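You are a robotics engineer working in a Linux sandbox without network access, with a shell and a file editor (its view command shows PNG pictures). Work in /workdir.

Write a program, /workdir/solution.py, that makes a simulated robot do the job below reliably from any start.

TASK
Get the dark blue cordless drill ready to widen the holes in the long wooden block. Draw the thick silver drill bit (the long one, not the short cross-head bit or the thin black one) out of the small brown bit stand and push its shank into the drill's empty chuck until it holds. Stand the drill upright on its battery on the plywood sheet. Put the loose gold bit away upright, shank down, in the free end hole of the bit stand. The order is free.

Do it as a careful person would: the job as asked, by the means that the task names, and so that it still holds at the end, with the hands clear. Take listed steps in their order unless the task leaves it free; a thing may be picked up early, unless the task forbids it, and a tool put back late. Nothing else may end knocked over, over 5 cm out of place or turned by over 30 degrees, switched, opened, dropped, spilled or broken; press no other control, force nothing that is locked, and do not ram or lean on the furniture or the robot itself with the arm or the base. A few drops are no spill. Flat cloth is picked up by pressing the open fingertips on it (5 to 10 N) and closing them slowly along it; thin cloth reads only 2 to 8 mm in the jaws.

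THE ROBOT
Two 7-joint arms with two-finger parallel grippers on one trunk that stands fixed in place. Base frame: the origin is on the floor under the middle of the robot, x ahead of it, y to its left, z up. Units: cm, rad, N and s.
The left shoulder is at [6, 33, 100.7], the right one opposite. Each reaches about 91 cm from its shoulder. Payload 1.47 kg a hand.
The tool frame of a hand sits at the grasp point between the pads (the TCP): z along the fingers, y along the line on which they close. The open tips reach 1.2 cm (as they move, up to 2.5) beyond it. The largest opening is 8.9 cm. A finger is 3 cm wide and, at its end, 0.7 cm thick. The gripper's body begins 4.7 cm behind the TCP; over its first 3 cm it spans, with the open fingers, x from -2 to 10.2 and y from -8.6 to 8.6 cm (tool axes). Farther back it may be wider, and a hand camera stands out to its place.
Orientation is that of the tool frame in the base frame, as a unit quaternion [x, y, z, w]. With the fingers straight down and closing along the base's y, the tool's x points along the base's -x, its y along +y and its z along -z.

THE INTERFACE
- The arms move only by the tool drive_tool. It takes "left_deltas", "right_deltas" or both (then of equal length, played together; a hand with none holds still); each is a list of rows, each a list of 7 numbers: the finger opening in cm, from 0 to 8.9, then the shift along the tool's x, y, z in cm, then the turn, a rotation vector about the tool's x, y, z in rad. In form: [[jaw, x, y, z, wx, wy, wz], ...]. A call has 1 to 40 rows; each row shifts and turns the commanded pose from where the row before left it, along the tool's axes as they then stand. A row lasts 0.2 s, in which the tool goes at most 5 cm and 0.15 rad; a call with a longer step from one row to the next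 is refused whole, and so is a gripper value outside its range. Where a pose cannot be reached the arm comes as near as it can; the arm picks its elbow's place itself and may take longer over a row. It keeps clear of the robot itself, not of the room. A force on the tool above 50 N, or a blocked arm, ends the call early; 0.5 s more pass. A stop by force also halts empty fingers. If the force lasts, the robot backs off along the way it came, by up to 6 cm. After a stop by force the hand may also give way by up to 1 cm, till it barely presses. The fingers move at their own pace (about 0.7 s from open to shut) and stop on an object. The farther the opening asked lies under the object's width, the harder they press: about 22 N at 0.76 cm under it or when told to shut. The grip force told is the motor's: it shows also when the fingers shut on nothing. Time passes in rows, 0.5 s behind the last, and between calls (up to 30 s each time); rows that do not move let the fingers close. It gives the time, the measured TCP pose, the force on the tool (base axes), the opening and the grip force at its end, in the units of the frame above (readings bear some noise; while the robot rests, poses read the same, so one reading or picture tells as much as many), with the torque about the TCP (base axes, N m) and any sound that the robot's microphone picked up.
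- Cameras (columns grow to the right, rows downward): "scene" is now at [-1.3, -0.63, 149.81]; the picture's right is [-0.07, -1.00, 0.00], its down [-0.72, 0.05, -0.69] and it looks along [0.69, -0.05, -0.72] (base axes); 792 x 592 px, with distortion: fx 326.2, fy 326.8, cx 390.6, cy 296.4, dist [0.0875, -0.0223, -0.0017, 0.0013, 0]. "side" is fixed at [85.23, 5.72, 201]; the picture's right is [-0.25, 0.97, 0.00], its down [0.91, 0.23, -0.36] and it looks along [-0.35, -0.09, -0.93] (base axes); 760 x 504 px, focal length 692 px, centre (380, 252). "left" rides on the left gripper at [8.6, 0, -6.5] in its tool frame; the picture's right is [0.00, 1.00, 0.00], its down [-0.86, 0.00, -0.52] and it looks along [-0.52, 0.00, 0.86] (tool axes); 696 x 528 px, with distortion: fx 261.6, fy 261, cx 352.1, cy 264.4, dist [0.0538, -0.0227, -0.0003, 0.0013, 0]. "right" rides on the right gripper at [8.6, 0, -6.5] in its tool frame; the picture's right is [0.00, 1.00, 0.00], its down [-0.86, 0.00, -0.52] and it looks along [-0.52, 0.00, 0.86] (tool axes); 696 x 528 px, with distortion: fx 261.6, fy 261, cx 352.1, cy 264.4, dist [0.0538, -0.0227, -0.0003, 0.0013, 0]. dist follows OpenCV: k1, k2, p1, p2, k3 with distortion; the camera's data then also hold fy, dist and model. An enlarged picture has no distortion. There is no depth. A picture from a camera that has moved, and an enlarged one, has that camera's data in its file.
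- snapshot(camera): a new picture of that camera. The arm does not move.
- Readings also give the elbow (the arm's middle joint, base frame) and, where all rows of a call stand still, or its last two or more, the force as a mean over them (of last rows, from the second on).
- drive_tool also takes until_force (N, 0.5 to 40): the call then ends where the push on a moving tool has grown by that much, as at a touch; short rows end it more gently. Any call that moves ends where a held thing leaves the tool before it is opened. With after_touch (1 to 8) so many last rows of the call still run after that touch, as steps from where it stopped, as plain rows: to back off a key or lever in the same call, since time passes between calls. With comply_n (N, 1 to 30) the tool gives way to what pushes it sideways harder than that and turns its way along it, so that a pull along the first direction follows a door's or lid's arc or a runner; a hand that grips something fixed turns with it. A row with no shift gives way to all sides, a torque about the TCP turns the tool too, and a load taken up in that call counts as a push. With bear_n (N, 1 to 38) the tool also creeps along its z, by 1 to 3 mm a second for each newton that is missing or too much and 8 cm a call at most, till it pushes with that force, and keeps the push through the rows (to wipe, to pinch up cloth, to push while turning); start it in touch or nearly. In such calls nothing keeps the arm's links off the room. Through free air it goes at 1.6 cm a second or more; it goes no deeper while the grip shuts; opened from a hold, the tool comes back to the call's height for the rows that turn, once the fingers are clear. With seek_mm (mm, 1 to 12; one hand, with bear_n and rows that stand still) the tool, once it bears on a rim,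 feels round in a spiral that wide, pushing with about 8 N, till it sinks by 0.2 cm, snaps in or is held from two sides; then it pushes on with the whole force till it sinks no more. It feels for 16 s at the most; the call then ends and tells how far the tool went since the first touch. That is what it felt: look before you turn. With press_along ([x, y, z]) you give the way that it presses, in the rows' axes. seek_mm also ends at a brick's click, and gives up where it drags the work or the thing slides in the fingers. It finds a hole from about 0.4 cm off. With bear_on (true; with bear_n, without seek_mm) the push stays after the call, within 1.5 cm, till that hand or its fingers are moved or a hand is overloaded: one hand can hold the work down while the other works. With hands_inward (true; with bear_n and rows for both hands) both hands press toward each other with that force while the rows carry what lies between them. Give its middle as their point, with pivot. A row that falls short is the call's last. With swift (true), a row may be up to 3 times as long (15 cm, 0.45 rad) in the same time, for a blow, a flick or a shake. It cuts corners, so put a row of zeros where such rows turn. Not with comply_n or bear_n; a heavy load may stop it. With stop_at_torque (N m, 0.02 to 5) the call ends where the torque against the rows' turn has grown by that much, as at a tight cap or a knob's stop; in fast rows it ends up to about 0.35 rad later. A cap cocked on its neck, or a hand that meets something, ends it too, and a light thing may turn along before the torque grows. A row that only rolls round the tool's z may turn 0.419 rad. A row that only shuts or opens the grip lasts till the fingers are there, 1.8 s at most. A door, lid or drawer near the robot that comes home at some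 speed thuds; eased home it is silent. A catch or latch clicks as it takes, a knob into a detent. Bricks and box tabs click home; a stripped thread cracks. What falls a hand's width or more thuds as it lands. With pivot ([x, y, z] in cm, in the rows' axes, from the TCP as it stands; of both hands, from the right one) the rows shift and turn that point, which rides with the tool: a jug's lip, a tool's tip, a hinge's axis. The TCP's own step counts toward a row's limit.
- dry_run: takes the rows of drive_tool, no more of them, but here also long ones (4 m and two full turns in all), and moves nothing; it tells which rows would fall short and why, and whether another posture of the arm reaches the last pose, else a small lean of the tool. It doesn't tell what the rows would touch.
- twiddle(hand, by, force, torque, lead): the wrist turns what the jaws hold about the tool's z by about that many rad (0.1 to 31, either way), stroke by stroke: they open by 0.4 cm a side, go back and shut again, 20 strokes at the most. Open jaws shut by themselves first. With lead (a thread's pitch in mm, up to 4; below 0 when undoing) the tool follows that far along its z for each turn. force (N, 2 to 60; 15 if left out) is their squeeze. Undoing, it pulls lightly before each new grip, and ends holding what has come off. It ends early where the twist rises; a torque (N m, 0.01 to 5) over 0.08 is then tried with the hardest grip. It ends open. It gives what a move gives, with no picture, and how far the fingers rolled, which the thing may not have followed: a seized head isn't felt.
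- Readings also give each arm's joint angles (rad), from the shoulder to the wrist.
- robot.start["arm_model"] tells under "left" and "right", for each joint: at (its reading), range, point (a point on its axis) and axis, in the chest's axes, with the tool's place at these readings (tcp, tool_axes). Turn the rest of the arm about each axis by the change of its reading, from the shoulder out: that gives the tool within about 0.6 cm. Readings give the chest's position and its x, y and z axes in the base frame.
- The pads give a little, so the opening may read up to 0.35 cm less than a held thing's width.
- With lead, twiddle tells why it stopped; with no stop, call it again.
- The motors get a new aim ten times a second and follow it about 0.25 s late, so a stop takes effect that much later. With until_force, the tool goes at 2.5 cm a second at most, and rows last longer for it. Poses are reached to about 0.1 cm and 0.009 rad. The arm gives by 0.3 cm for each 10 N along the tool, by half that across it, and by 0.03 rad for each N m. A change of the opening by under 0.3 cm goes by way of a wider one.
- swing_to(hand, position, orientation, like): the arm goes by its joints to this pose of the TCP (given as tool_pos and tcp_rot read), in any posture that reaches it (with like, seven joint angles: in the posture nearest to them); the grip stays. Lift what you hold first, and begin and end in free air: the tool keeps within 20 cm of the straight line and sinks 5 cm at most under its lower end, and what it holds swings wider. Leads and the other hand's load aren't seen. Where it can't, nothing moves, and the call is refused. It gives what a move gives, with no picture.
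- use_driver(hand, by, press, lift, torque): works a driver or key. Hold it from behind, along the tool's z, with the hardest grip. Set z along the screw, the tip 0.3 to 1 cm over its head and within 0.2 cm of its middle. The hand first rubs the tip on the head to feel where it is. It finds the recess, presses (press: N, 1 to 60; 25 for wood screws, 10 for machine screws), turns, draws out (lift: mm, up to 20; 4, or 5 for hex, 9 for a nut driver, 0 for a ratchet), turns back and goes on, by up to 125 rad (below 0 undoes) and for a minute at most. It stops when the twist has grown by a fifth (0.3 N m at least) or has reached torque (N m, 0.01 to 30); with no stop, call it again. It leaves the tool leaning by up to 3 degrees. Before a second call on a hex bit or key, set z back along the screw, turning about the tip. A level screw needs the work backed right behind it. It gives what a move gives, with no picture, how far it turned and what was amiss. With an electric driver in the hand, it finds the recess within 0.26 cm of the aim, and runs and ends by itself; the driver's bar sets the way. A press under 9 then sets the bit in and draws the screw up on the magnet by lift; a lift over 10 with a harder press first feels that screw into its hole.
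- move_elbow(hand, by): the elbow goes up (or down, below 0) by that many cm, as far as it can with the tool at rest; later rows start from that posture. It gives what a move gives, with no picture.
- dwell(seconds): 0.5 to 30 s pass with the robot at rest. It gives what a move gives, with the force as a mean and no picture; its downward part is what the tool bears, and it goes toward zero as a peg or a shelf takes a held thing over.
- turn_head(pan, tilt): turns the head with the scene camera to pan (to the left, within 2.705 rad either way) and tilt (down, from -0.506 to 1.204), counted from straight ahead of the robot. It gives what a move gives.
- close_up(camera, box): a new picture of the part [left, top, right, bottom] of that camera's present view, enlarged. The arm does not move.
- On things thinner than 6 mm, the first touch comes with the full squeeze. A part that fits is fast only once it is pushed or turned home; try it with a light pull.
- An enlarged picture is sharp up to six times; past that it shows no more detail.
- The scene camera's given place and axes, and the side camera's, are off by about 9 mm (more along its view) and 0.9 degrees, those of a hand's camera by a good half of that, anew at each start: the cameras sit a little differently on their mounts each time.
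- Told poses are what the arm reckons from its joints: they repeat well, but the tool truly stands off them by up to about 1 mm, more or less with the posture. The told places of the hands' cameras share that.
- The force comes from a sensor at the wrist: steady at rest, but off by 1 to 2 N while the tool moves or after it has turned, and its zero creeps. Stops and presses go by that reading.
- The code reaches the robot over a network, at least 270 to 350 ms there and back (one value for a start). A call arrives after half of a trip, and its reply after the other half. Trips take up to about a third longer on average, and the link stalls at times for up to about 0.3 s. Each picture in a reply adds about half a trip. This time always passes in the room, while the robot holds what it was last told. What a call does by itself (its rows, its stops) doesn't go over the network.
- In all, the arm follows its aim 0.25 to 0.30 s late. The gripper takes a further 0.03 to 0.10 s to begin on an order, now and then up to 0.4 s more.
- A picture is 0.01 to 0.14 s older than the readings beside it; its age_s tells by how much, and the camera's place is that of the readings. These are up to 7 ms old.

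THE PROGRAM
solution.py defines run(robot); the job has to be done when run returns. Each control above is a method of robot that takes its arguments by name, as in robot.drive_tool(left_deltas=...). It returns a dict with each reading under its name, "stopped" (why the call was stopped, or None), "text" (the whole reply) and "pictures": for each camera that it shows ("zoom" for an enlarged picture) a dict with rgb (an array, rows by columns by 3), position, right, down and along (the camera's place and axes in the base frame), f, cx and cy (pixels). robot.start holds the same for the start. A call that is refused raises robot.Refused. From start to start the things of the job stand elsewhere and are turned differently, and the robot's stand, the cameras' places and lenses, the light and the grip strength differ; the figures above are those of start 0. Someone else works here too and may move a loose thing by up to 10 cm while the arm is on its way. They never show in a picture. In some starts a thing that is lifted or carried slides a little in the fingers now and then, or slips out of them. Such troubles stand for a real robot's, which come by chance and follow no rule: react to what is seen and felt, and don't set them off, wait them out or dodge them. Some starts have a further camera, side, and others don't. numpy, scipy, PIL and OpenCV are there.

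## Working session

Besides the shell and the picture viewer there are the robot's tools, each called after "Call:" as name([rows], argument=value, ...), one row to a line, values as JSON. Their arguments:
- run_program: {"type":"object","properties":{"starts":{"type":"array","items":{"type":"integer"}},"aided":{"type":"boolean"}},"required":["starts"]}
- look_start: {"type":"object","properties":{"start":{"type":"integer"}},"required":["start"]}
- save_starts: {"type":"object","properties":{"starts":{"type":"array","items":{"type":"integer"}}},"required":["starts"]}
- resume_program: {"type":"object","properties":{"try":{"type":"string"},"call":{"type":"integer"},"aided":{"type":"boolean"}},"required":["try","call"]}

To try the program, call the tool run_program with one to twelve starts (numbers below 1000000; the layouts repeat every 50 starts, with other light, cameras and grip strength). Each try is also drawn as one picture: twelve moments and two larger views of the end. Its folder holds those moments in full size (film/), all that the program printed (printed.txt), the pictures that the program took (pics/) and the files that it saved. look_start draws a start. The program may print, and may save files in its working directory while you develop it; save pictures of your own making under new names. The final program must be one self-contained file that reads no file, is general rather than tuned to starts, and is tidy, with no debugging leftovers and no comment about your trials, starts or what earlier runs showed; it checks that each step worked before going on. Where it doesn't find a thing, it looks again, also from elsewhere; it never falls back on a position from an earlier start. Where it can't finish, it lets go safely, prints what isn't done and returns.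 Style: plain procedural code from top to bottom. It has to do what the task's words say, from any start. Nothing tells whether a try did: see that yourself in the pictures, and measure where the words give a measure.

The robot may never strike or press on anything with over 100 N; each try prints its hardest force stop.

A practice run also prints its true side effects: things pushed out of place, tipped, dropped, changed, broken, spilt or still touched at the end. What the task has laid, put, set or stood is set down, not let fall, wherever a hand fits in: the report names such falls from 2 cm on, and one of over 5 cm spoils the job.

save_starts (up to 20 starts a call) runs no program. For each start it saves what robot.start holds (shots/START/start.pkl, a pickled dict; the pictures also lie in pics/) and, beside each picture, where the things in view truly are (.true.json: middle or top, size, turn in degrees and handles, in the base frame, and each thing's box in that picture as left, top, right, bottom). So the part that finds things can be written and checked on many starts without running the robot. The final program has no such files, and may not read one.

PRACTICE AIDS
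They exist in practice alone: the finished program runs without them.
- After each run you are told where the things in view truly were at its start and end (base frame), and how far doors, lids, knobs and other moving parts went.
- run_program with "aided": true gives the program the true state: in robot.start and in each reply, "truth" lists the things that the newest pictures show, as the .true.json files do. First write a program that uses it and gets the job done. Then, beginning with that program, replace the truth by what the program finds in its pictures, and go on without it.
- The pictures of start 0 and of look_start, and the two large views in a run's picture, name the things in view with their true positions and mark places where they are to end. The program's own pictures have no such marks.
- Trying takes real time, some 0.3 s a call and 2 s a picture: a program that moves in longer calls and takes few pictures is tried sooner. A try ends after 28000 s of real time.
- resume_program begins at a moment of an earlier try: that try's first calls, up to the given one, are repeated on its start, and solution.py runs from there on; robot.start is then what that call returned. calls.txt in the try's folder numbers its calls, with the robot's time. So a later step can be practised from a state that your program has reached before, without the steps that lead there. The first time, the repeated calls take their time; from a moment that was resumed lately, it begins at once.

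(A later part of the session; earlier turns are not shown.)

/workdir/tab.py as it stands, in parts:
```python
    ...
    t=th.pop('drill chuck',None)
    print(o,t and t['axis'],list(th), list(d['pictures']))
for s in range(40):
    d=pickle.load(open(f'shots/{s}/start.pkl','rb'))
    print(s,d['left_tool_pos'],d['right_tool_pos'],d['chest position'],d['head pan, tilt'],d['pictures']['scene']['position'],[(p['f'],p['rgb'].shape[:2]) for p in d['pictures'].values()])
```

```bash
cd /workdir && python3 - <<'E'
import json,glob
seen={}
for s in range(40):
    for f in glob.glob(f'shots/{s}/pics/*.true.json'):
        for t in json.load(open(f))['things']:
            if t['name'] not in seen or (s==7 and 'bit' in t['name']):
                seen[t['name']]=1; print(s,f,t)
E
mkdir -p v; cat > mont.py <<'E'
import sys,cv2,numpy as np
def mont(ims,out,cols=4,w=400):
    ims=[cv2.imread(i) if isinstance(i,str) else i for i in ims]
    h=int(w*ims[0].shape[0]/ims[0].shape[1])
    ims=[cv2.resize(i,(w,h),interpolation=cv2.INTER_AREA if i.shape[1]>w else cv2.INTER_CUBIC) for i in ims]
    while len(ims)%cols: ims.append(np.zeros_like(ims[0]))
    cv2.imwrite(out,np.vstack([np.hstack(ims[i:i+cols]) for i in range(0,len(ims),cols)]))
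if __name__=='__main__':
    mont(sys.argv[4:],sys.argv[1],int(sys.argv[2]),int(sys.argv[3]))
E
python3 mont.py v/a.jpg 4 480 $(for i in 1 2 3 4 5 6 7 8 11 13 17 21; do echo shots/$i/pics/000_scene.png; done)
python3 mont.py v/b.jpg 4 480 $(for i in 1 2 3 4 5 6 7 8 11 13 17 21; do echo shots/$i/pics/000_side.png; done)
```

```text
0 shots/0/pics/000_side.true.json {'name': 'drill chuck', 'centre': [65.0, 31.0, 106.2], 'moves': 'turns', 'axis': [0.0, -1.0, 0.0], 'pivot': [65.0, 32.7, 106.2], 'now': -0.0, 'shut_open': [0.0, 360.0], 'box': [580, 401, 608, 423]}
0 shots/0/pics/000_side.true.json {'name': 'cordless angle drill', 'centre': [65.0, 33.1, 94.4], 'size': [11.9, 7.0, 27.4], 'yaw': -90.0, 'tilt': 0, 'foot_top_z': [80.6, 108.1], 'box': [525, 402, 640, 462]}
0 shots/0/pics/000_side.true.json {'name': 'plywood sheet', 'top': [62.0, -22.0, 76.2], 'size': [54.0, 40.0], 'yaw': 90.0}
0 shots/0/pics/000_side.true.json {'name': 'gold drill bit', 'centre': [54.8, 20.0, 75.3], 'size': [0.7, 0.7, 9.5], 'yaw': 90.0, 'tilt': 90, 'foot_top_z': [75.0, 75.7], 'box': [486, 339, 499, 390]}
0 shots/0/pics/000_side.true.json {'name': 'first bit stand hole', 'top': [53.2, 14.0, 76.0], 'size': [0.9, 0.9], 'yaw': -177.0}
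3 shots/3/pics/000_side.true.json {'name': 'drill direction switch', 'centre': [65.5, 23.9, 96.2], 'handles': [[62.2, 23.9, 96.2], [68.8, 23.9, 96.2]], 'moves': 'slides', 'axis': [1.0, 0.0, 0.0], 'now': 0.5, 'shut_open': [-0.5, 0.5], 'box': [475, 182, 497, 201]}
3 shots/3/pics/000_side.true.json {'name': 'drill trigger', 'centre': [65.0, 22.6, 92.9], 'handles': [[65.0, 22.0, 92.8]], 'moves': 'slides', 'axis': [0.0, 1.0, 0.0], 'now': -0.0, 'shut_open': [0.0, 0.7], 'box': [473, 193, 481, 201]}
3 shots/3/pics/000_side.true.json {'name': 'thick silver drill bit', 'centre': [47.5, 19.6, 80.7], 'size': [0.8, 0.8, 9.5], 'yaw': 19.0, 'tilt': 0, 'foot_top_z': [76.0, 85.5]}
7 shots/7/pics/000_side.true.json {'name': 'gold drill bit', 'centre': [54.8, 20.0, 75.3], 'size': [0.7, 0.7, 9.5], 'yaw': 90.0, 'tilt': 90, 'foot_top_z': [75.0, 75.7], 'box': [431, 227, 446, 262]}
7 shots/7/pics/000_side.true.json {'name': 'first bit stand hole', 'top': [51.2, 28.6, 76.0], 'size': [0.9, 0.9], 'yaw': -23.0}
7 shots/7/pics/000_side.true.json {'name': 'thick silver drill bit', 'centre': [44.8, 31.4, 80.7], 'size': [0.8, 0.8, 9.5], 'yaw': -23.0, 'tilt': 0, 'foot_top_z': [76.0, 85.5], 'box': [467, 182, 475, 192]}
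7 shots/7/pics/000_side.true.json {'name': 'cross-head driver bit', 'centre': [41.6, 32.8, 79.5], 'size': [0.7, 0.7, 7.0], 'yaw': -23.0, 'tilt': 0, 'foot_top_z': [76.0, 83.0]}
7 shots/7/pics/000_scene.true.json {'name': 'gold drill bit', 'centre': [54.8, 20.0, 75.3], 'size': [0.7, 0.7, 9.5], 'yaw': 90.0, 'tilt': 90, 'foot_top_z': [75.0, 75.7], 'box': [292, 320, 297, 349]}
7 shots/7/pics/000_scene.true.json {'name': 'first bit stand hole', 'top': [51.2, 28.6, 76.0], 'size': [0.9, 0.9], 'yaw': -23.0}
7 shots/7/pics/000_scene.true.json {'name': 'thick silver drill bit', 'centre': [44.8, 31.4, 80.7], 'size': [0.8, 0.8, 9.5], 'yaw': -23.0, 'tilt': 0, 'foot_top_z': [76.0, 85.5], 'box': [226, 346, 241, 366]}
7 shots/7/pics/000_scene.true.json {'name': 'cross-head driver bit', 'centre': [41.6, 32.8, 79.5], 'size': [0.7, 0.7, 7.0], 'yaw': -23.0, 'tilt': 0, 'foot_top_z': [76.0, 83.0], 'box': [221, 366, 232, 379]}
7 shots/7/pics/000_right.true.json {'name': 'gold drill bit', 'centre': [54.8, 20.0, 75.3], 'size': [0.7, 0.7, 9.5], 'yaw': 90.0, 'tilt': 90, 'foot_top_z': [75.0, 75.7], 'box': [439, 242, 449, 277]}
7 shots/7/pics/000_right.true.json {'name': 'first bit stand hole', 'top': [51.2, 28.6, 76.0], 'size': [0.9, 0.9], 'yaw': -23.0}
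7 shots/7/pics/000_right.true.json {'name': 'thick silver drill bit', 'centre': [44.8, 31.4, 80.7], 'size': [0.8, 0.8, 9.5], 'yaw': -23.0, 'tilt': 0, 'foot_top_z': [76.0, 85.5], 'box': [511, 224, 537, 243]}
7 shots/7/pics/000_right.true.json {'name': 'cross-head driver bit', 'centre': [41.6, 32.8, 79.5], 'size': [0.7, 0.7, 7.0], 'yaw': -23.0, 'tilt': 0, 'foot_top_z': [76.0, 83.0], 'box': [523, 208, 541, 220]}
7 shots/7/pics/000_left.true.json {'name': 'gold drill bit', 'centre': [54.8, 20.0, 75.3], 'size': [0.7, 0.7, 9.5], 'yaw': 90.0, 'tilt': 90, 'foot_top_z': [75.0, 75.7], 'box': [312, 266, 317, 300]}
7 shots/7/pics/000_left.true.json {'name': 'first bit stand hole', 'top': [51.2, 28.6, 76.0], 'size': [0.9, 0.9], 'yaw': -23.0}
7 shots/7/pics/000_left.true.json {'name': 'thick silver drill bit', 'centre': [44.8, 31.4, 80.7], 'size': [0.8, 0.8, 9.5], 'yaw': -23.0, 'tilt': 0, 'foot_top_z': [76.0, 85.5], 'box': [362, 251, 367, 272]}
7 shots/7/pics/000_left.true.json {'name': 'cross-head driver bit', 'centre': [41.6, 32.8, 79.5], 'size': [0.7, 0.7, 7.0], 'yaw': -23.0, 'tilt': 0, 'foot_top_z': [76.0, 83.0], 'box': [368, 237, 374, 250]}
8 shots/8/pics/000_side.true.json {'name': 'bar clamp', 'centre': [42.4, -4.5, 68.1], 'size': [12.2, 2.8, 30.9], 'yaw': 152.0, 'tilt': 0, 'foot_top_z': [52.7, 83.6], 'box': [388, 187, 428, 250]}
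8 shots/8/pics/000_side.true.json {'name': 'wooden block', 'centre': [55.6, -14.2, 80.6], 'size': [8.9, 35.5, 8.9], 'yaw': 90.0, 'tilt': 0, 'foot_top_z': [76.2, 85.1], 'box': [328, 191, 382, 393]}
```

View /workdir/v/a.jpg

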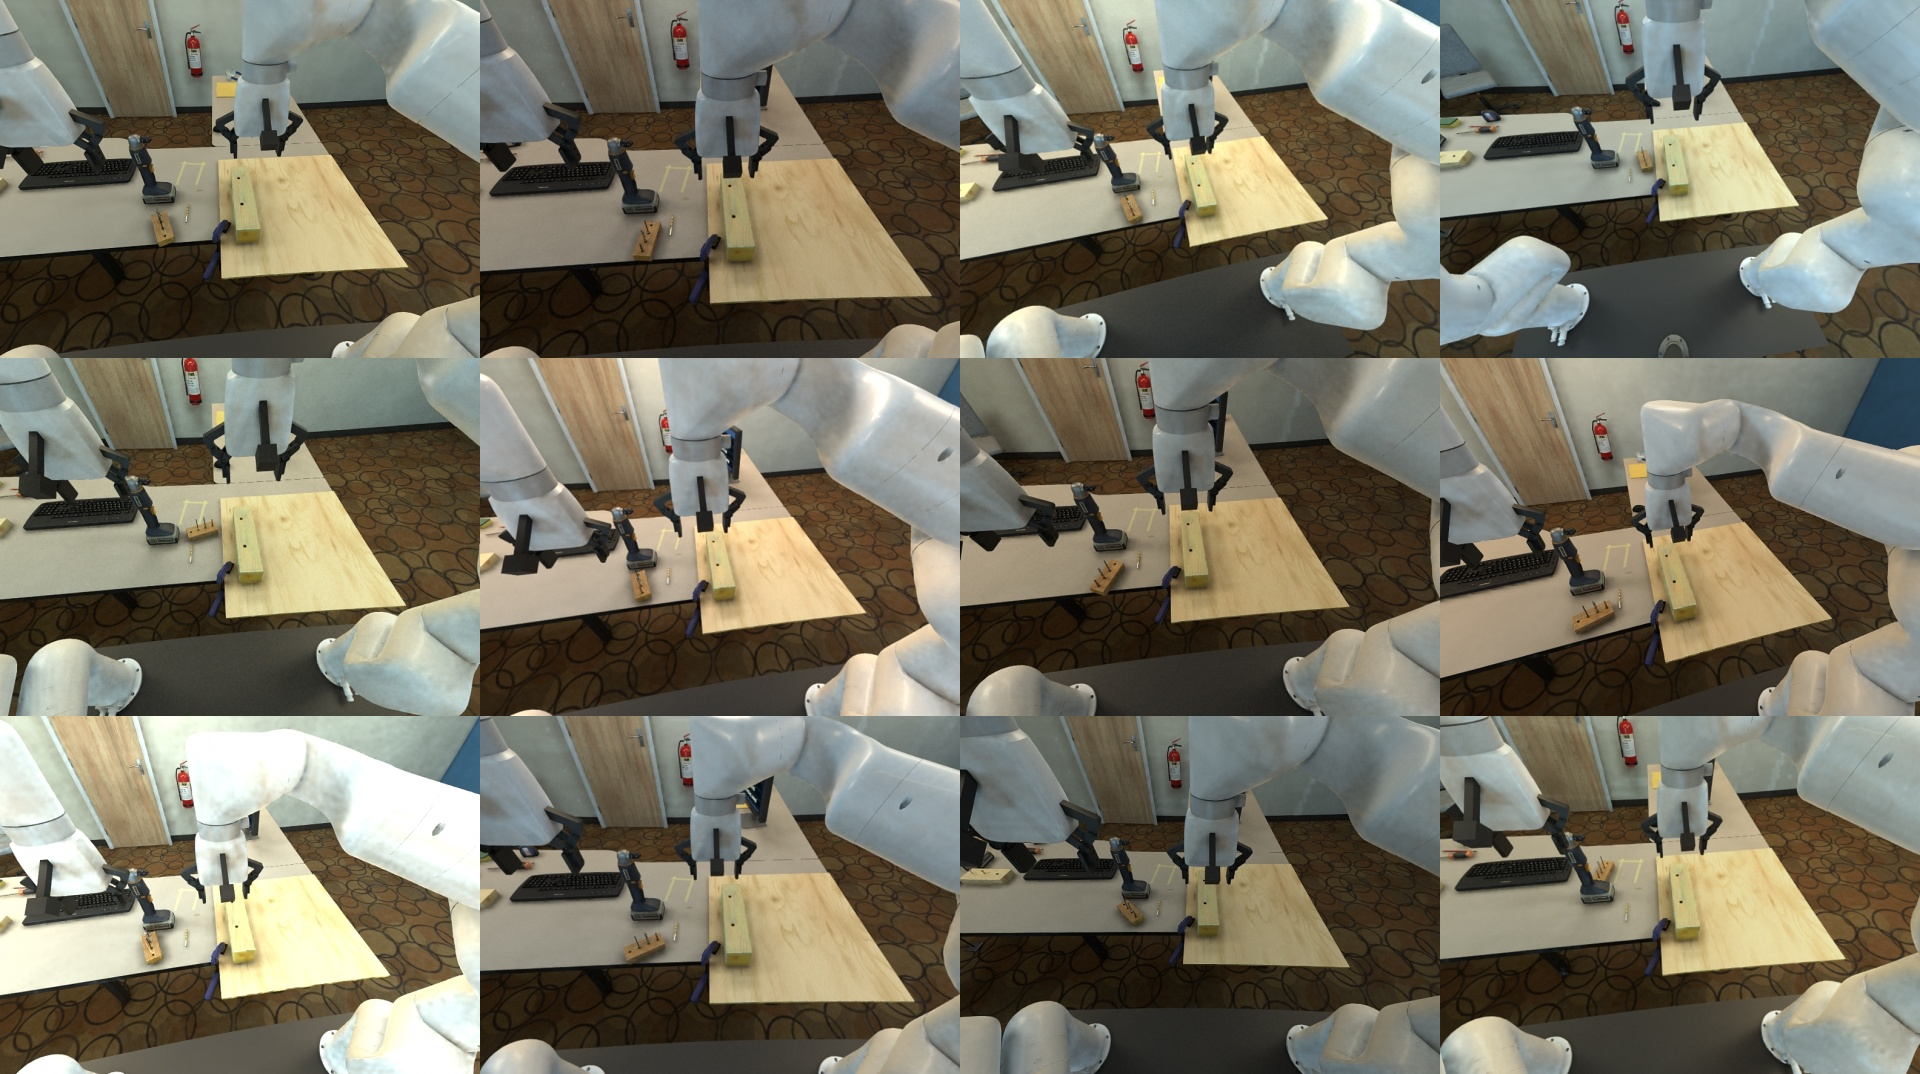

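View /workdir/v/b.jpg

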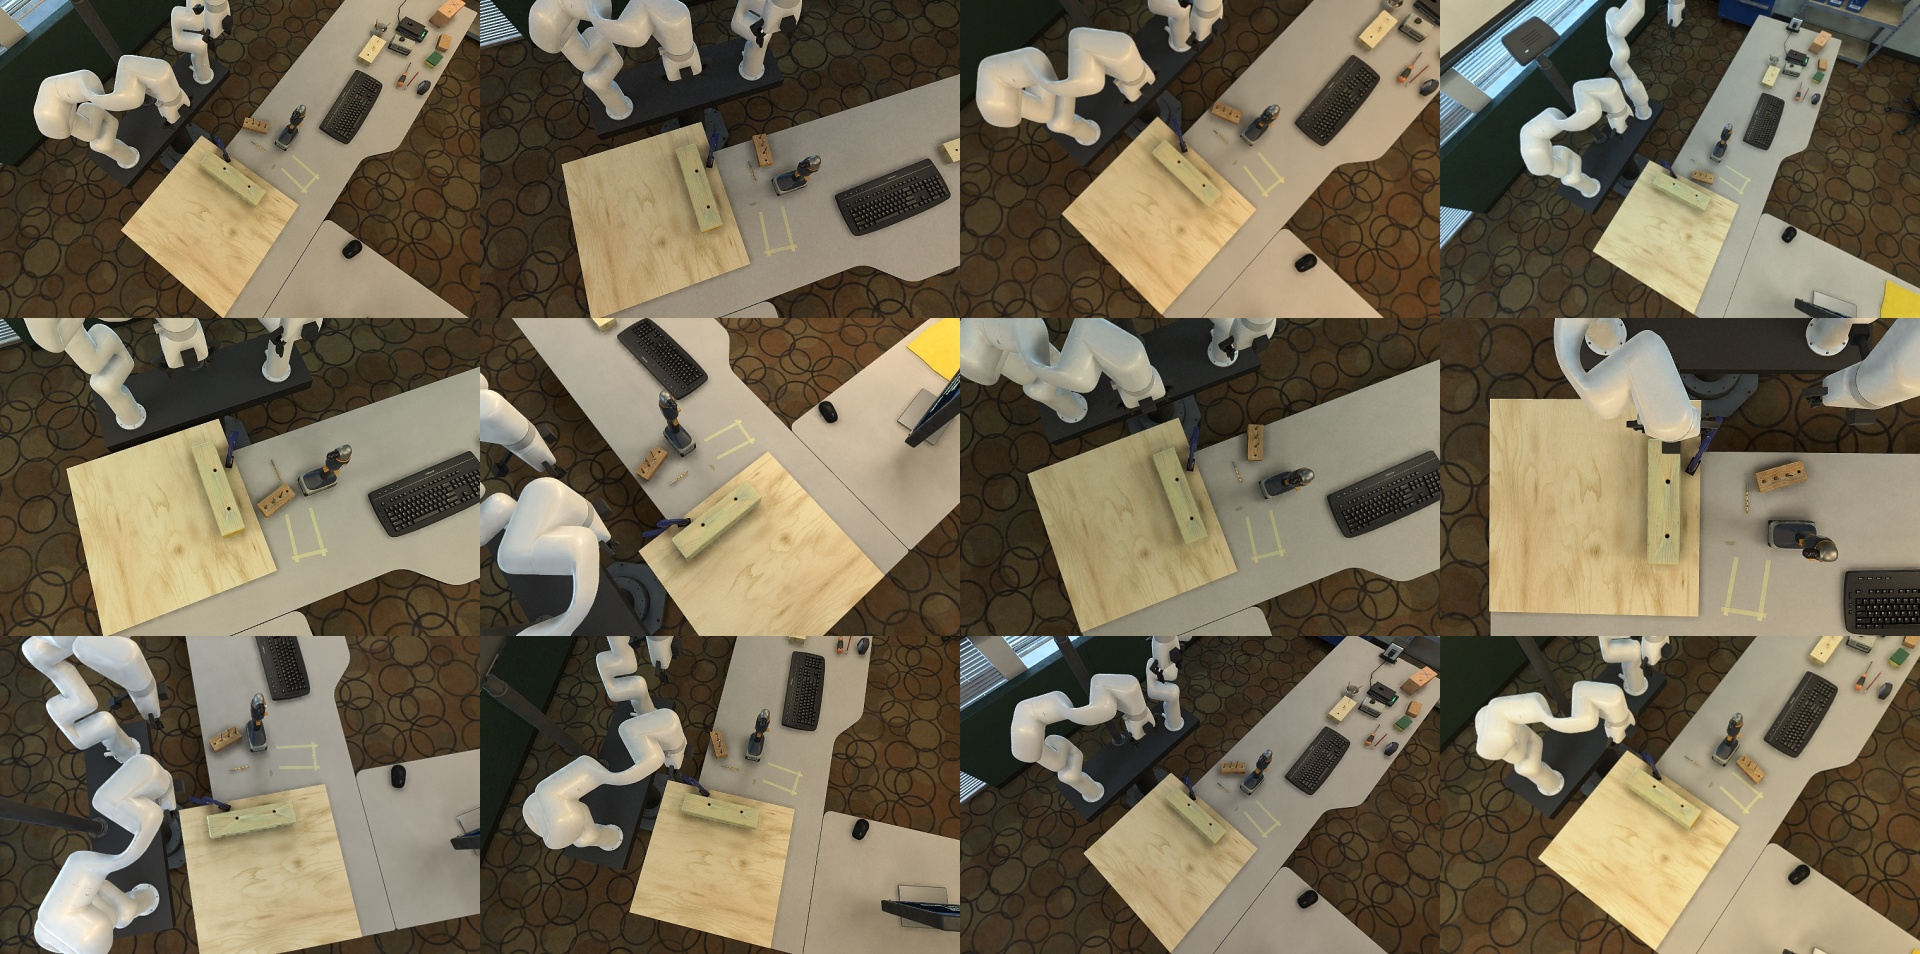

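```bash
cd /workdir && cat > base.py <<'E'
import numpy as np, cv2, pickle, time
from scipy.spatial.transform import Rotation as Rot

def unit(v):
    v=np.asarray(v,float); return v/np.linalg.norm(v)
def frame(az,pitch,roll=0.0):
    """fingers toward azimuth az (deg), pitch deg below level, camera on top for roll 0"""
    a,p=np.radians([az,pitch])
    z=np.array([np.cos(a)*np.cos(p),np.sin(a)*np.cos(p),-np.sin(p)])
    x=np.array([np.cos(a)*np.sin(p),np.sin(a)*np.sin(p),np.cos(p)])
    return np.column_stack([x,np.cross(z,x),z])@Rot.from_rotvec([0,0,np.radians(roll)]).as_matrix()
def fk(m,q,chest=np.array([0,0,100.7])):
    R=np.eye(3); t=np.zeros(3); P=[];A=[]
    for i in range(7):
        a=unit(m['axis'][i]); p=np.array(m['point'][i])
        P.append(R@p+t+chest);A.append(R@a)
        r=cv2.Rodrigues(a*(q[i]-m['at'][i]))[0]
        t=t+R@(p-r@p); R=R@r
    return R@np.array(m['tcp'])+t+chest,R@np.array(m['tool_axes']).T,np.array(P),np.array(A)
def ik(m,p,R,q0,n=80):
    q=np.array(q0,float); lo,hi=np.array(m['range']).T
    for i in range(n):
        pp,RR,P,A=fk(m,q)
        e=np.r_[(p-pp)/30,cv2.Rodrigues(R@RR.T)[0].ravel()]
        if np.linalg.norm(e)<1e-4: break
        J=np.vstack([np.cross(A,pp-P).T/30,A.T])
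        dq=J.T@np.linalg.solve(J@J.T+0.003*np.eye(6),e)
        dq*=min(1,0.3/np.abs(dq).max())
        q=np.clip(q+dq,lo+0.03,hi-0.03)
    return q,np.linalg.norm(e)
S={}
def init(robot):
    S['r']=robot; S['last']=robot.start; S['jaw']={h:8.9 if robot.start[h+'_finger_force']<3 else 0 for h in('left','right')}; S['n']=0
    S['model']=robot.start.get('arm_model')
def pose(h):
    l=S['last']; return np.array(l[h+'_tool_pos']),Rot.from_quat(l[h+'_tcp_rot']).as_matrix()
def rows_to(p0,R0,p1,R1,jaw,step=4.0,turn=0.13):
    w=Rot.from_matrix(R0.T@R1).as_rotvec()
    n=int(max(1,np.ceil(np.linalg.norm(p1-p0)/step),np.ceil(np.linalg.norm(w)/turn)))
    out=[];R=R0
    for i in range(n):
        out.append([float(jaw),*map(float,R.T@(p1-p0)/n),*map(float,w/n)]); R=R@Rot.from_rotvec(w/n).as_matrix()
    return out
def rep(h,tag=''):
    l=S['last']; print(tag,h,'t',l['t'],l[h+'_tool_pos'],'F',l[h+'_contact_force'],'M',l[h+'_moment'],'op',l[h+'_opening'],l[h+'_finger_force'],'q',l[h+'_joint angles'],l['stopped'],l.get('sound',''))
def drive(h,rows,**k):
    for i in range(0,len(rows),40):
        S['last']=S['r'].drive_tool(**{h+'_deltas':rows[i:i+40]},**k)
        if S['last']['stopped']: break
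    return S['last']
def move(h,p,R=None,step=4.0,turn=0.13,**k):
    p0,R0=pose(h); R=R0 if R is None else R
    drive(h,rows_to(p0,R0,np.array(p,float),R,S['jaw'][h],step,turn),**k); rep(h,'move %s'%np.round(p,1))
def jaw(h,j,n=1):
    S['jaw'][h]=j; drive(h,[[j,0,0,0,0,0,0]]*n); rep(h,'jaw')
def swing(h,p,R,like=None):
    k={} if like is None else {'like':list(map(float,like))}
    try:
        S['last']=S['r'].swing_to(hand=h,position=list(map(float,p)),orientation=list(map(float,Rot.from_matrix(R).as_quat())),**k); rep(h,'swing %s'%np.round(p,1))
    except S['r'].Refused as e: print('refused',e)
def project(c,P):
    d=np.atleast_2d(P)-c['position']; X=np.c_[d@c['right'],d@c['down'],d@c['along']]
    K=np.array([[c['f'],0,c['cx']],[0,c.get('fy',c['f']),c['cy']],[0,0,1.]])
    return cv2.projectPoints(X,np.zeros(3),np.zeros(3),K,np.array(c.get('dist',np.zeros(5)),float))[0][:,0]
def save(name,r,key):
    c=dict(r['pictures'][key]); c['read']={k:v for k,v in r.items() if k!='pictures'}
    pickle.dump(c,open(name+'.pkl','wb')); return c
def snap(cam,name):
    return save(name,S['r'].snapshot(camera=cam),cam)
def zoom(cam,c,P,half,name):
    u,v=project(c,P)[0]; H,W=c['rgb'].shape[:2]; hh=half*H/W
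    u=np.clip(u,half,W-half); v=np.clip(v,hh,H-hh)
    return save(name,S['r'].close_up(camera=cam,box=[int(u-half),int(v-hh),int(u+half),int(v+hh)]),'zoom')
E
cat > x1.py <<'E'
def run(robot):
    init(robot)
    print(robot.start['truth'])
    t=time.time()
    move('right',[30,-35,120])
    print(time.time()-t,S['last']['text'],list(S['last']),list(S['last']['pictures']))
    move('left',[52,15,97],frame(0,90,180))
    c=snap('left','a'); z=zoom('left',c,[57,16,79],110,'az'); print({k:v for k,v in z.items() if k!='rgb'},z['rgb'].shape)
    zoom('left',c,[54.8,20,75.3],70,'ag')
    swing('left',[40,20,100],frame(0,40,0))
    c=snap('left','b'); zoom('left',c,[57,16,79],90,'bz')
    move('left',[45,33,95],frame(0,0,0))
    c=snap('left','c'); zoom('left',c,[65,33,92],220,'cz'); zoom('left',c,[65,32,105],80,'cz2')
    move('left',[35,50,115],frame(0,20,0))
    swing('right',[55,-10,110],frame(60,10,0))
    move('right',[65,12,100],frame(90,0,0))
    c=snap('right','d'); zoom('right',c,[65,30,92],220,'dz'); zoom('right',c,[65,29.3,106.2],58,'dz2')
    move('right',[65,21,104],frame(90,-20,0))
    c=snap('right','e'); zoom('right',c,[65,29.3,106.2],58,'ez2')
    move('right',[58,4,100],frame(90,20,0))
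    move('right',[58,6,92],frame(90,30,0))
    c=snap('right','f'); zoom('right',c,[58,14,80],100,'fz')
    move('right',[50,-10,110],frame(60,20,0))
    move('right',[35,-40,115],frame(0,20,0))
    c=snap('scene','s'); zoom('scene',c,[65,33,92],100,'sz');zoom('scene',c,[57,16,79],66,'sz2')
E
cat base.py x1.py > solution.py
```

```text
(no output)
```

Call:
run_program(starts=[0], aided=true)

```text
start 0: the program ran to its end; ended at 42 s after 30 calls; force stops 0; side effects: none; picture: runs/004_start0/film.png
truly, at the start (base frame, cm): drill chuck middle [65.0, 31.0, 106.2], turned to -0.0 degrees (shut 0.0, open 360.0); cordless angle drill middle [65.0, 33.1, 94.4], turned -90.0 degrees; plywood sheet top [62.0, -22.0, 76.2], turned 90.0 degrees; gold drill bit middle [54.8, 20.0, 75.3], turned 90.0 degrees; first bit stand hole top [53.2, 14.0, 76.0], turned -177.0 degrees
truly, at the end (base frame, cm): drill chuck middle [65.0, 31.0, 106.2], turned to -0.0 degrees (shut 0.0, open 360.0); cordless angle drill middle [65.0, 33.1, 94.4], turned -90.0 degrees; plywood sheet top [62.0, -22.0, 76.2], turned 90.0 degrees; gold drill bit middle [54.8, 20.0, 75.3], turned 90.0 degrees; first bit stand hole top [53.2, 14.0, 76.0], turned -177.0 degrees; drill trigger middle [65.0, 32.6, 92.9], slid to -0.0 (shut 0.0, open 0.7); drill direction switch middle [65.5, 33.9, 96.2], slid to 0.5 (shut -0.5, open 0.5); thin black drill bit middle [56.7, 14.2, 80.7], turned -177.0 degrees; thick silver drill bit middle [60.1, 14.4, 80.7], turned -177.0 degrees; two amp-hour battery pack middle [65.0, 32.8, 78.6], turned -90.0 degrees; bit stand middle [58.4, 14.3, 76.7], turned -87.0 degrees; cross-head driver bit middle [63.6, 14.6, 79.5], turned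 -177.0 degrees; bar clamp middle [42.4, 5.5, 68.1], turned 152.0 degrees; sliding clamp jaw middle [39.7, 6.9, 67.6], slid to 4.17 (shut 0.0, open 13.5); clamp pump lever middle [34.4, 9.7, 63.6], turned to -0.0 degrees (shut 0.0, open 19.0); wooden block middle [55.6, -4.2, 80.6], turned 90.0 degrees
truly, parts that move: drill chuck turns from 0 (shut) to 360 (open) degrees: -0 at the start, -0 to -0 on the way, -0 at the end; drill trigger slides from 0 (shut) to 7 (open) mm: -0 at the start, -0 to -0 on the way, -0 at the end; drill direction switch slides from -5 (shut) to 5 (open) mm: 5 at the start, 5 to 5 on the way, 5 at the end; sliding clamp jaw slides from 0 (shut) to 135 (open) mm: 41.7 at the start, 41.7 to 41.7 on the way, 41.7 at the end; clamp pump lever turns from 0 (shut) to 19 (open) degrees: -0 at the start, -0 to -0 on the way, -0 at the end
es': 'slides', 'axis': [1.0, 0.0, 0.0], 'now': 0.5, 'shut_open': [-0.5, 0.5]}, {'name': 'bar clamp', 'centre': [42.4, 5.5, 68.1], 'size': [12.2, 2.8, 30.9], 'yaw': 152.0, 'tilt': 0, 'foot_top_z': [52.7, 83.6]}, {'name': 'wooden block', 'centre': [55.6, -4.2, 80.6], 'size': [8.9, 35.5, 8.9], 'yaw': 90.0, 'tilt': 0, 'foot_top_z': [76.2, 85.1]}, {'name': 'two amp-hour battery pack', 'centre': [65.0, 32.8, 78.6], 'size': [13.0, 7.6, 7.2], 'yaw': -90.0, 'tilt': 180, 'foot_top_z': [75.0, 82.2]}, {'name': 'sliding clamp jaw', 'centre': [39.7, 6.9, 67.6], 'handles': [[33.5, 10.3, 67.7]], 'moves': 'slides', 'axis': [0.0, 0.0, -1.0], 'now': 4.17, 'shut_open': [0.0, 13.5]}, {'name': 'masking tape strip', 'centre': [80.2, 15.9, 75.0], 'size': [15.5, 1.4, 0.0], 'yaw': 170.0, 'tilt': 0, 'foot_top_z': [75.0, 75.0]}]}} (524, 696, 3)
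swing [ 40  20 100] left t 10.3 [39.95, 20.02, 99.97] F [-0.2, -1.0, -0.6] M [0.1, -0.09, 0.11] op 8.88 0.1 q [0.853, -0.421, 0.105, 2.662, 1.965, -0.698, -1.302] None 
move [45 33 95] left t 14.8 [43.82, 29.87, 96.32] F [-0.1, -1.2, -0.2] M [0.02, -0.05, 0.15] op 8.88 0.0 q [2.552, -0.354, -2.314, 3.098, 0.236, -1.66, -0.209] None 
move [ 35  50 115] left t 18.0 [42.93, 31.85, 98.11] F [-0.2, -0.9, -0.4] M [0.02, -0.07, 0.13] op 8.88 0.0 q [1.78, -0.59, -1.574, 3.161, 0.278, -1.548, -0.578] None 
swing [ 55 -10 110] right t 21.4 [55.05, -10.01, 110.0] F [-0.6, 0.0, 0.2] M [0.06, -0.03, 0.17] op 8.88 0.1 q [0.41, -0.204, -0.213, 2.34, 1.815, 0.852, -2.182] None 
move [ 65  12 100] right t 24.4 [64.88, 11.91, 99.93] F [-0.2, -0.1, 0.0] M [0.12, 0.02, 0.2] op 8.88 0.1 q [0.431, 0.77, -0.096, 1.421, 1.833, 1.311, -2.208] None 
move [ 65  21 104] right t 27.4 [65.08, 20.91, 104.05] F [0.5, -0.7, -0.4] M [0.17, 0.03, 0.3] op 8.88 0.0 q [0.454, 1.016, 0.082, 1.112, 2.082, 1.344, -2.295] None 
move [ 58   4 100] right t 31.3 [57.83, 4.24, 100.01] F [-0.4, 0.1, -0.3] M [0.14, -0.02, 0.17] op 8.88 0.1 q [0.487, 0.377, -0.187, 1.827, 1.508, 1.155, -2.115] None 
move [58  6 92] right t 33.5 [57.95, 5.95, 91.98] F [-0.2, 0.1, 0.0] M [0.08, -0.03, 0.19] op 8.88 0.1 q [0.546, 0.496, -0.171, 1.787, 1.436, 1.007, -2.11] None 
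move [ 50 -10 110] right t 37.1 [49.96, -10.11, 109.95] F [-0.3, 0.2, -0.3] M [0.1, -0.08, 0.18] op 8.88 0.0 q [0.529, -0.407, -0.22, 2.449, 1.534, 0.63, -1.918] None 
move [ 35 -40 115] right t 40.0 [35.06, -39.94, 114.87] F [-0.5, 0.4, -0.4] M [0.01, -0.17, 0.18] op 8.88 0.1 q [-0.468, -1.517, 0.035, 2.986, 0.805, 0.644, -0.829] None
```

```bash
cd /workdir; ls runs/004_start0 runs/004_start0/*/; cut -c1-2500 runs/004_start0/printed.txt | head -24; cat runs/004_start0/calls.txt | cut -c1-150 | head -8
```

```text
runs/004_start0:
a.pkl
ag.pkl
az.pkl
b.pkl
bz.pkl
c.pkl
calls.txt
cz.pkl
cz2.pkl
d.pkl
dz.pkl
dz2.pkl
e.pkl
ez2.pkl
f.pkl
film
film.png
fz.pkl
pics
printed.txt
s.pkl
solution.py
sz.pkl
sz2.pkl

runs/004_start0/film/:
00_0s.png
01_6s.png
02_11s.png
03_11s.png
04_16s.png
05_21s.png
06_27s.png
07_34s.png
08_40s.png
09_40s.png
10_40s.png
11_42s.png

runs/004_start0/pics/:
000_left.json
000_left.png
000_right.json
000_right.png
000_scene.json
000_scene.png
000_side.json
000_side.png
004_left.json
004_left.png
005_zoom.json
005_zoom.png
006_zoom.json
006_zoom.png
008_left.json
008_left.png
009_zoom.json
009_zoom.png
012_left.json
012_left.png
013_zoom.json
013_zoom.png
014_zoom.json
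014_zoom.png
020_right.json
020_right.png
021_zoom.json
021_zoom.png
022_zoom.json
022_zoom.png
025_right.json
025_right.png
026_zoom.json
026_zoom.png
030_right.json
030_right.png
031_zoom.json
031_zoom.png
035_scene.json
035_scene.png
036_zoom.json
036_zoom.png
037_zoom.json
037_zoom.png
[{'name': 'drill chuck', 'centre': [65.0, 31.0, 106.2], 'moves': 'turns', 'axis': [0.0, -1.0, 0.0], 'pivot': [65.0, 32.7, 106.2], 'now': -0.0, 'shut_open': [0.0, 360.0]}, {'name': 'cordless angle drill', 'centre': [65.0, 33.1, 94.4], 'size': [11.9, 7.0, 27.4], 'yaw': -90.0, 'tilt': 0, 'foot_top_z': [80.6, 108.1]}, {'name': 'plywood sheet', 'top': [62.0, -22.0, 76.2], 'size': [54.0, 40.0], 'yaw': 90.0}, {'name': 'gold drill bit', 'centre': [54.8, 20.0, 75.3], 'size': [0.7, 0.7, 9.5], 'yaw': 90.0, 'tilt': 90, 'foot_top_z': [75.0, 75.7]}, {'name': 'first bit stand hole', 'top': [53.2, 14.0, 76.0], 'size': [0.9, 0.9], 'yaw': -177.0}]
move [ 30 -35 120] right t 2.6 [29.95, -35.09, 119.98] F [0.0, 0.4, 0.1] M [-0.05, 0.0, -0.01] op 8.88 0.1 q [0.656, -0.752, -0.349, 1.918, -0.25, 1.932, -2.834] None 
2.922255277633667 t: 2.6
left_tool_pos: [28.85, 26.49, 130.48]
left_tcp_rot: [0.0, 1.0, 0.0, 0.0]
left_contact_force: [-0.1, 0.0, -0.1]
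left_moment: [-0.01, -0.01, 0.0]
left_opening: 8.88
left_finger_force: 0.2
left_joint angles: [1.134, -0.52, -0.391, 1.398, -0.241, 2.217, -2.498]
left_elbow: [3.38, 43.21, 128.49]
right_tool_pos: [29.95, -35.09, 119.98]
right_tcp_rot: [0.0, 1.0, 0.002, 0.001]
right_contact_force: [0.0, 0.4, 0.1]
right_moment: [-0.05, 0.0, -0.01]
right_opening: 8.88
right_finger_force: 0.1
right_joint angles: [0.656, -0.752, -0.349, 1.918, -0.25, 1.932, -2.834]
right_elbow: [-5.9, -44.4, 125.5]
right joints allow a turn about the tool's z of: [6.283, -1.571]
chest position: [-0.02, 0.02, 100.71]
chest axes: [[1.0, 0.0, 0.0], [0.0, 1.0, -0.0001], [0.0, 0.0001, 1.0]]
head pan, tilt: [-0.07, 0.806] ['stopped', 'text', 't', 'left_tool_pos', 'left_tcp_rot', 'left_contact_force', 'left_moment', 'left_opening', 'left_finger_force', 'left_joint angles', 'left_elbow', 'right_tool_pos', 'right_tcp_rot', 'right_contact_force', 'right_moment', 'right_opening', 'right_finger_force', 'right_joint angles', 'right_elbow', "right joints allow a turn about the tool's z of", 'chest position', 'chest axes', 'head pan, tilt', 'truth', 'pictures'] []
move [52 15 97] left t 5.7 [51.91, 15.06, 97.02] F [0.1, 0.1, 0.4] M [-0.02, 0.0, 0.0] op 8.88 0.1 q [1.136, 0.11, -0.794, 1.937, 0.087, 1.131, -2.834] None 
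1 2.6 s drive_tool
2 5.7 s drive_tool
3 6.0 s snapshot
4 6.6 s close_up
5 7.0 s close_up
6 10.3 s swing_to
7 10.7 s snapshot
8 11.2 s close_up
```

View /workdir/runs/004_start0/film.png

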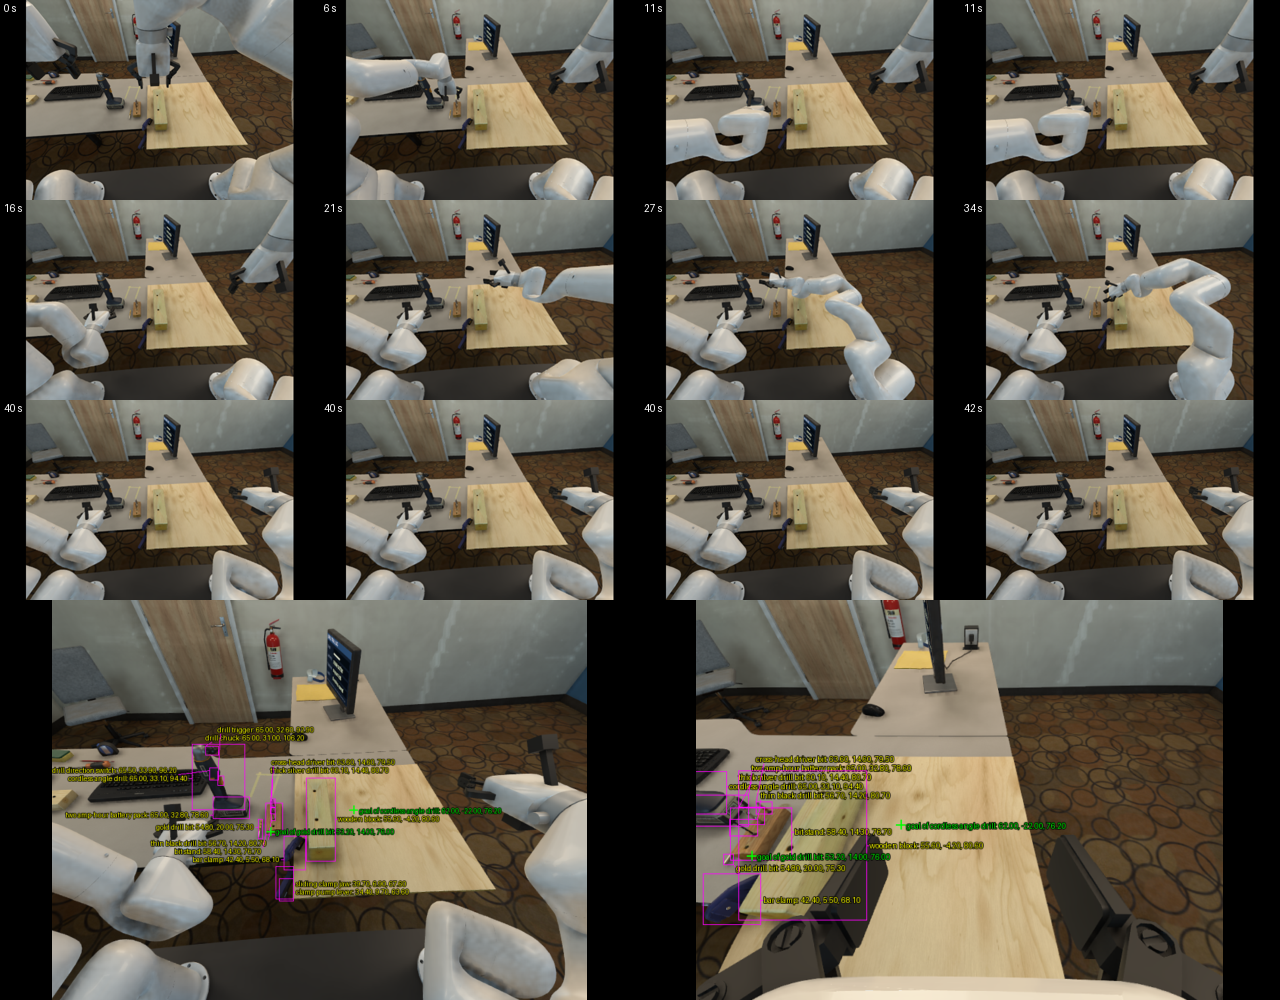

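```bash
cd /workdir && P=runs/004_start0/pics; python3 mont.py v/a.jpg 3 660 $P/004_left.png $P/005_zoom.png $P/006_zoom.png $P/008_left.png $P/009_zoom.png $P/031_zoom.png;  python3 mont.py v/b.jpg 3 660 $P/013_zoom.png $P/014_zoom.png $P/021_zoom.png $P/022_zoom.png $P/026_zoom.png $P/036_zoom.png
python3 - <<'E'
import pickle,glob
seen={}
for f in glob.glob('/workdir/runs/004_start0/*.pkl'):
    c=pickle.load(open(f,'rb'))
    for t in c['read']['truth']: seen[t['name']]=t
for t in seen.values(): print(t)
c=pickle.load(open('/workdir/runs/004_start0/az.pkl','rb'))
print({k:v for k,v in c.items() if k not in('rgb','read')})
c=pickle.load(open('/workdir/runs/004_start0/a.pkl','rb'))
print({k:v for k,v in c.items() if k not in('rgb','read')}, list(c['read']))
E
```

```text
{'name': 'drill chuck', 'centre': [65.0, 31.0, 106.2], 'moves': 'turns', 'axis': [0.0, -1.0, 0.0], 'pivot': [65.0, 32.7, 106.2], 'now': -0.0, 'shut_open': [0.0, 360.0]}
{'name': 'cordless angle drill', 'centre': [65.0, 33.1, 94.4], 'size': [11.9, 7.0, 27.4], 'yaw': -90.0, 'tilt': 0, 'foot_top_z': [80.6, 108.1]}
{'name': 'plywood sheet', 'top': [62.0, -22.0, 76.2], 'size': [54.0, 40.0], 'yaw': 90.0}
{'name': 'gold drill bit', 'centre': [54.8, 20.0, 75.3], 'size': [0.7, 0.7, 9.5], 'yaw': 90.0, 'tilt': 90, 'foot_top_z': [75.0, 75.7]}
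{'name': 'first bit stand hole', 'top': [53.2, 14.0, 76.0], 'size': [0.9, 0.9], 'yaw': -177.0}
{'name': 'bar clamp', 'centre': [42.4, 5.5, 68.1], 'size': [12.2, 2.8, 30.9], 'yaw': 152.0, 'tilt': 0, 'foot_top_z': [52.7, 83.6]}
{'name': 'thin black drill bit', 'centre': [56.7, 14.2, 80.7], 'size': [0.7, 0.7, 9.5], 'yaw': -177.0, 'tilt': 0, 'foot_top_z': [76.0, 85.5]}
{'name': 'thick silver drill bit', 'centre': [60.1, 14.4, 80.7], 'size': [0.8, 0.8, 9.5], 'yaw': -177.0, 'tilt': 0, 'foot_top_z': [76.0, 85.5]}
{'name': 'drill trigger', 'centre': [65.0, 32.6, 92.9], 'handles': [[65.0, 32.0, 92.8]], 'moves': 'slides', 'axis': [0.0, 1.0, 0.0], 'now': -0.0, 'shut_open': [0.0, 0.7]}
{'name': 'drill direction switch', 'centre': [65.5, 33.9, 96.2], 'handles': [[62.2, 33.9, 96.2], [68.8, 33.9, 96.2]], 'moves': 'slides', 'axis': [1.0, 0.0, 0.0], 'now': 0.5, 'shut_open': [-0.5, 0.5]}
{'name': 'bit stand', 'centre': [58.4, 14.3, 76.7], 'size': [6.0, 14.0, 3.4], 'yaw': -87.0, 'tilt': 0, 'foot_top_z': [75.0, 78.4]}
{'name': 'cross-head driver bit', 'centre': [63.6, 14.6, 79.5], 'size': [0.7, 0.7, 7.0], 'yaw': -177.0, 'tilt': 0, 'foot_top_z': [76.0, 83.0]}
{'name': 'wooden block', 'centre': [55.6, -4.2, 80.6], 'size': [8.9, 35.5, 8.9], 'yaw': 90.0, 'tilt': 0, 'foot_top_z': [76.2, 85.1]}
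{'name': 'sliding clamp jaw', 'centre': [39.7, 6.9, 67.6], 'handles': [[33.5, 10.3, 67.7]], 'moves': 'slides', 'axis': [0.0, 0.0, -1.0], 'now': 4.17, 'shut_open': [0.0, 13.5]}
{'name': 'two amp-hour battery pack', 'centre': [65.0, 32.8, 78.6], 'size': [13.0, 7.6, 7.2], 'yaw': -90.0, 'tilt': 180, 'foot_top_z': [75.0, 82.2]}
{'name': 'clamp pump lever', 'centre': [34.4, 9.7, 63.6], 'handles': [[32.6, 10.7, 62.5]], 'moves': 'turns', 'axis': [0.47, 0.88, 0.0], 'pivot': [38.3, 7.7, 64.5], 'now': -0.0, 'shut_open': [0.0, 19.0]}
{'name': 'masking tape strip', 'centre': [81.2, 25.7, 75.0], 'size': [16.1, 1.4, 0.0], 'yaw': 172.0, 'tilt': 0, 'foot_top_z': [75.0, 75.0]}
{'position': array([ 43.29,  14.91, 103.45]), 'right': array([0.0015, 1.    , 0.0013]), 'down': array([ 0.8565, -0.0019,  0.5161]), 'along': array([ 5.161e-01,  3.000e-04, -8.565e-01]), 'f': 822.8, 'cx': 318.1, 'cy': 289.2, 'age_s': 0.031}
{'position': array([ 43.3 ,  14.9 , 103.44]), 'right': array([0.0015, 1.    , 0.0016]), 'down': array([ 0.8568, -0.0021,  0.5156]), 'along': array([ 5.156e-01,  6.000e-04, -8.568e-01]), 'f': 261.6, 'cx': 352.1, 'cy': 264.4, 'fy': 261.0, 'dist': array([ 0.0538, -0.0227, -0.0003,  0.0013,  0.    ]), 'model': 'radial', 'age_s': 0.036} ['stopped', 'text', 'taken', 'truth']
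```

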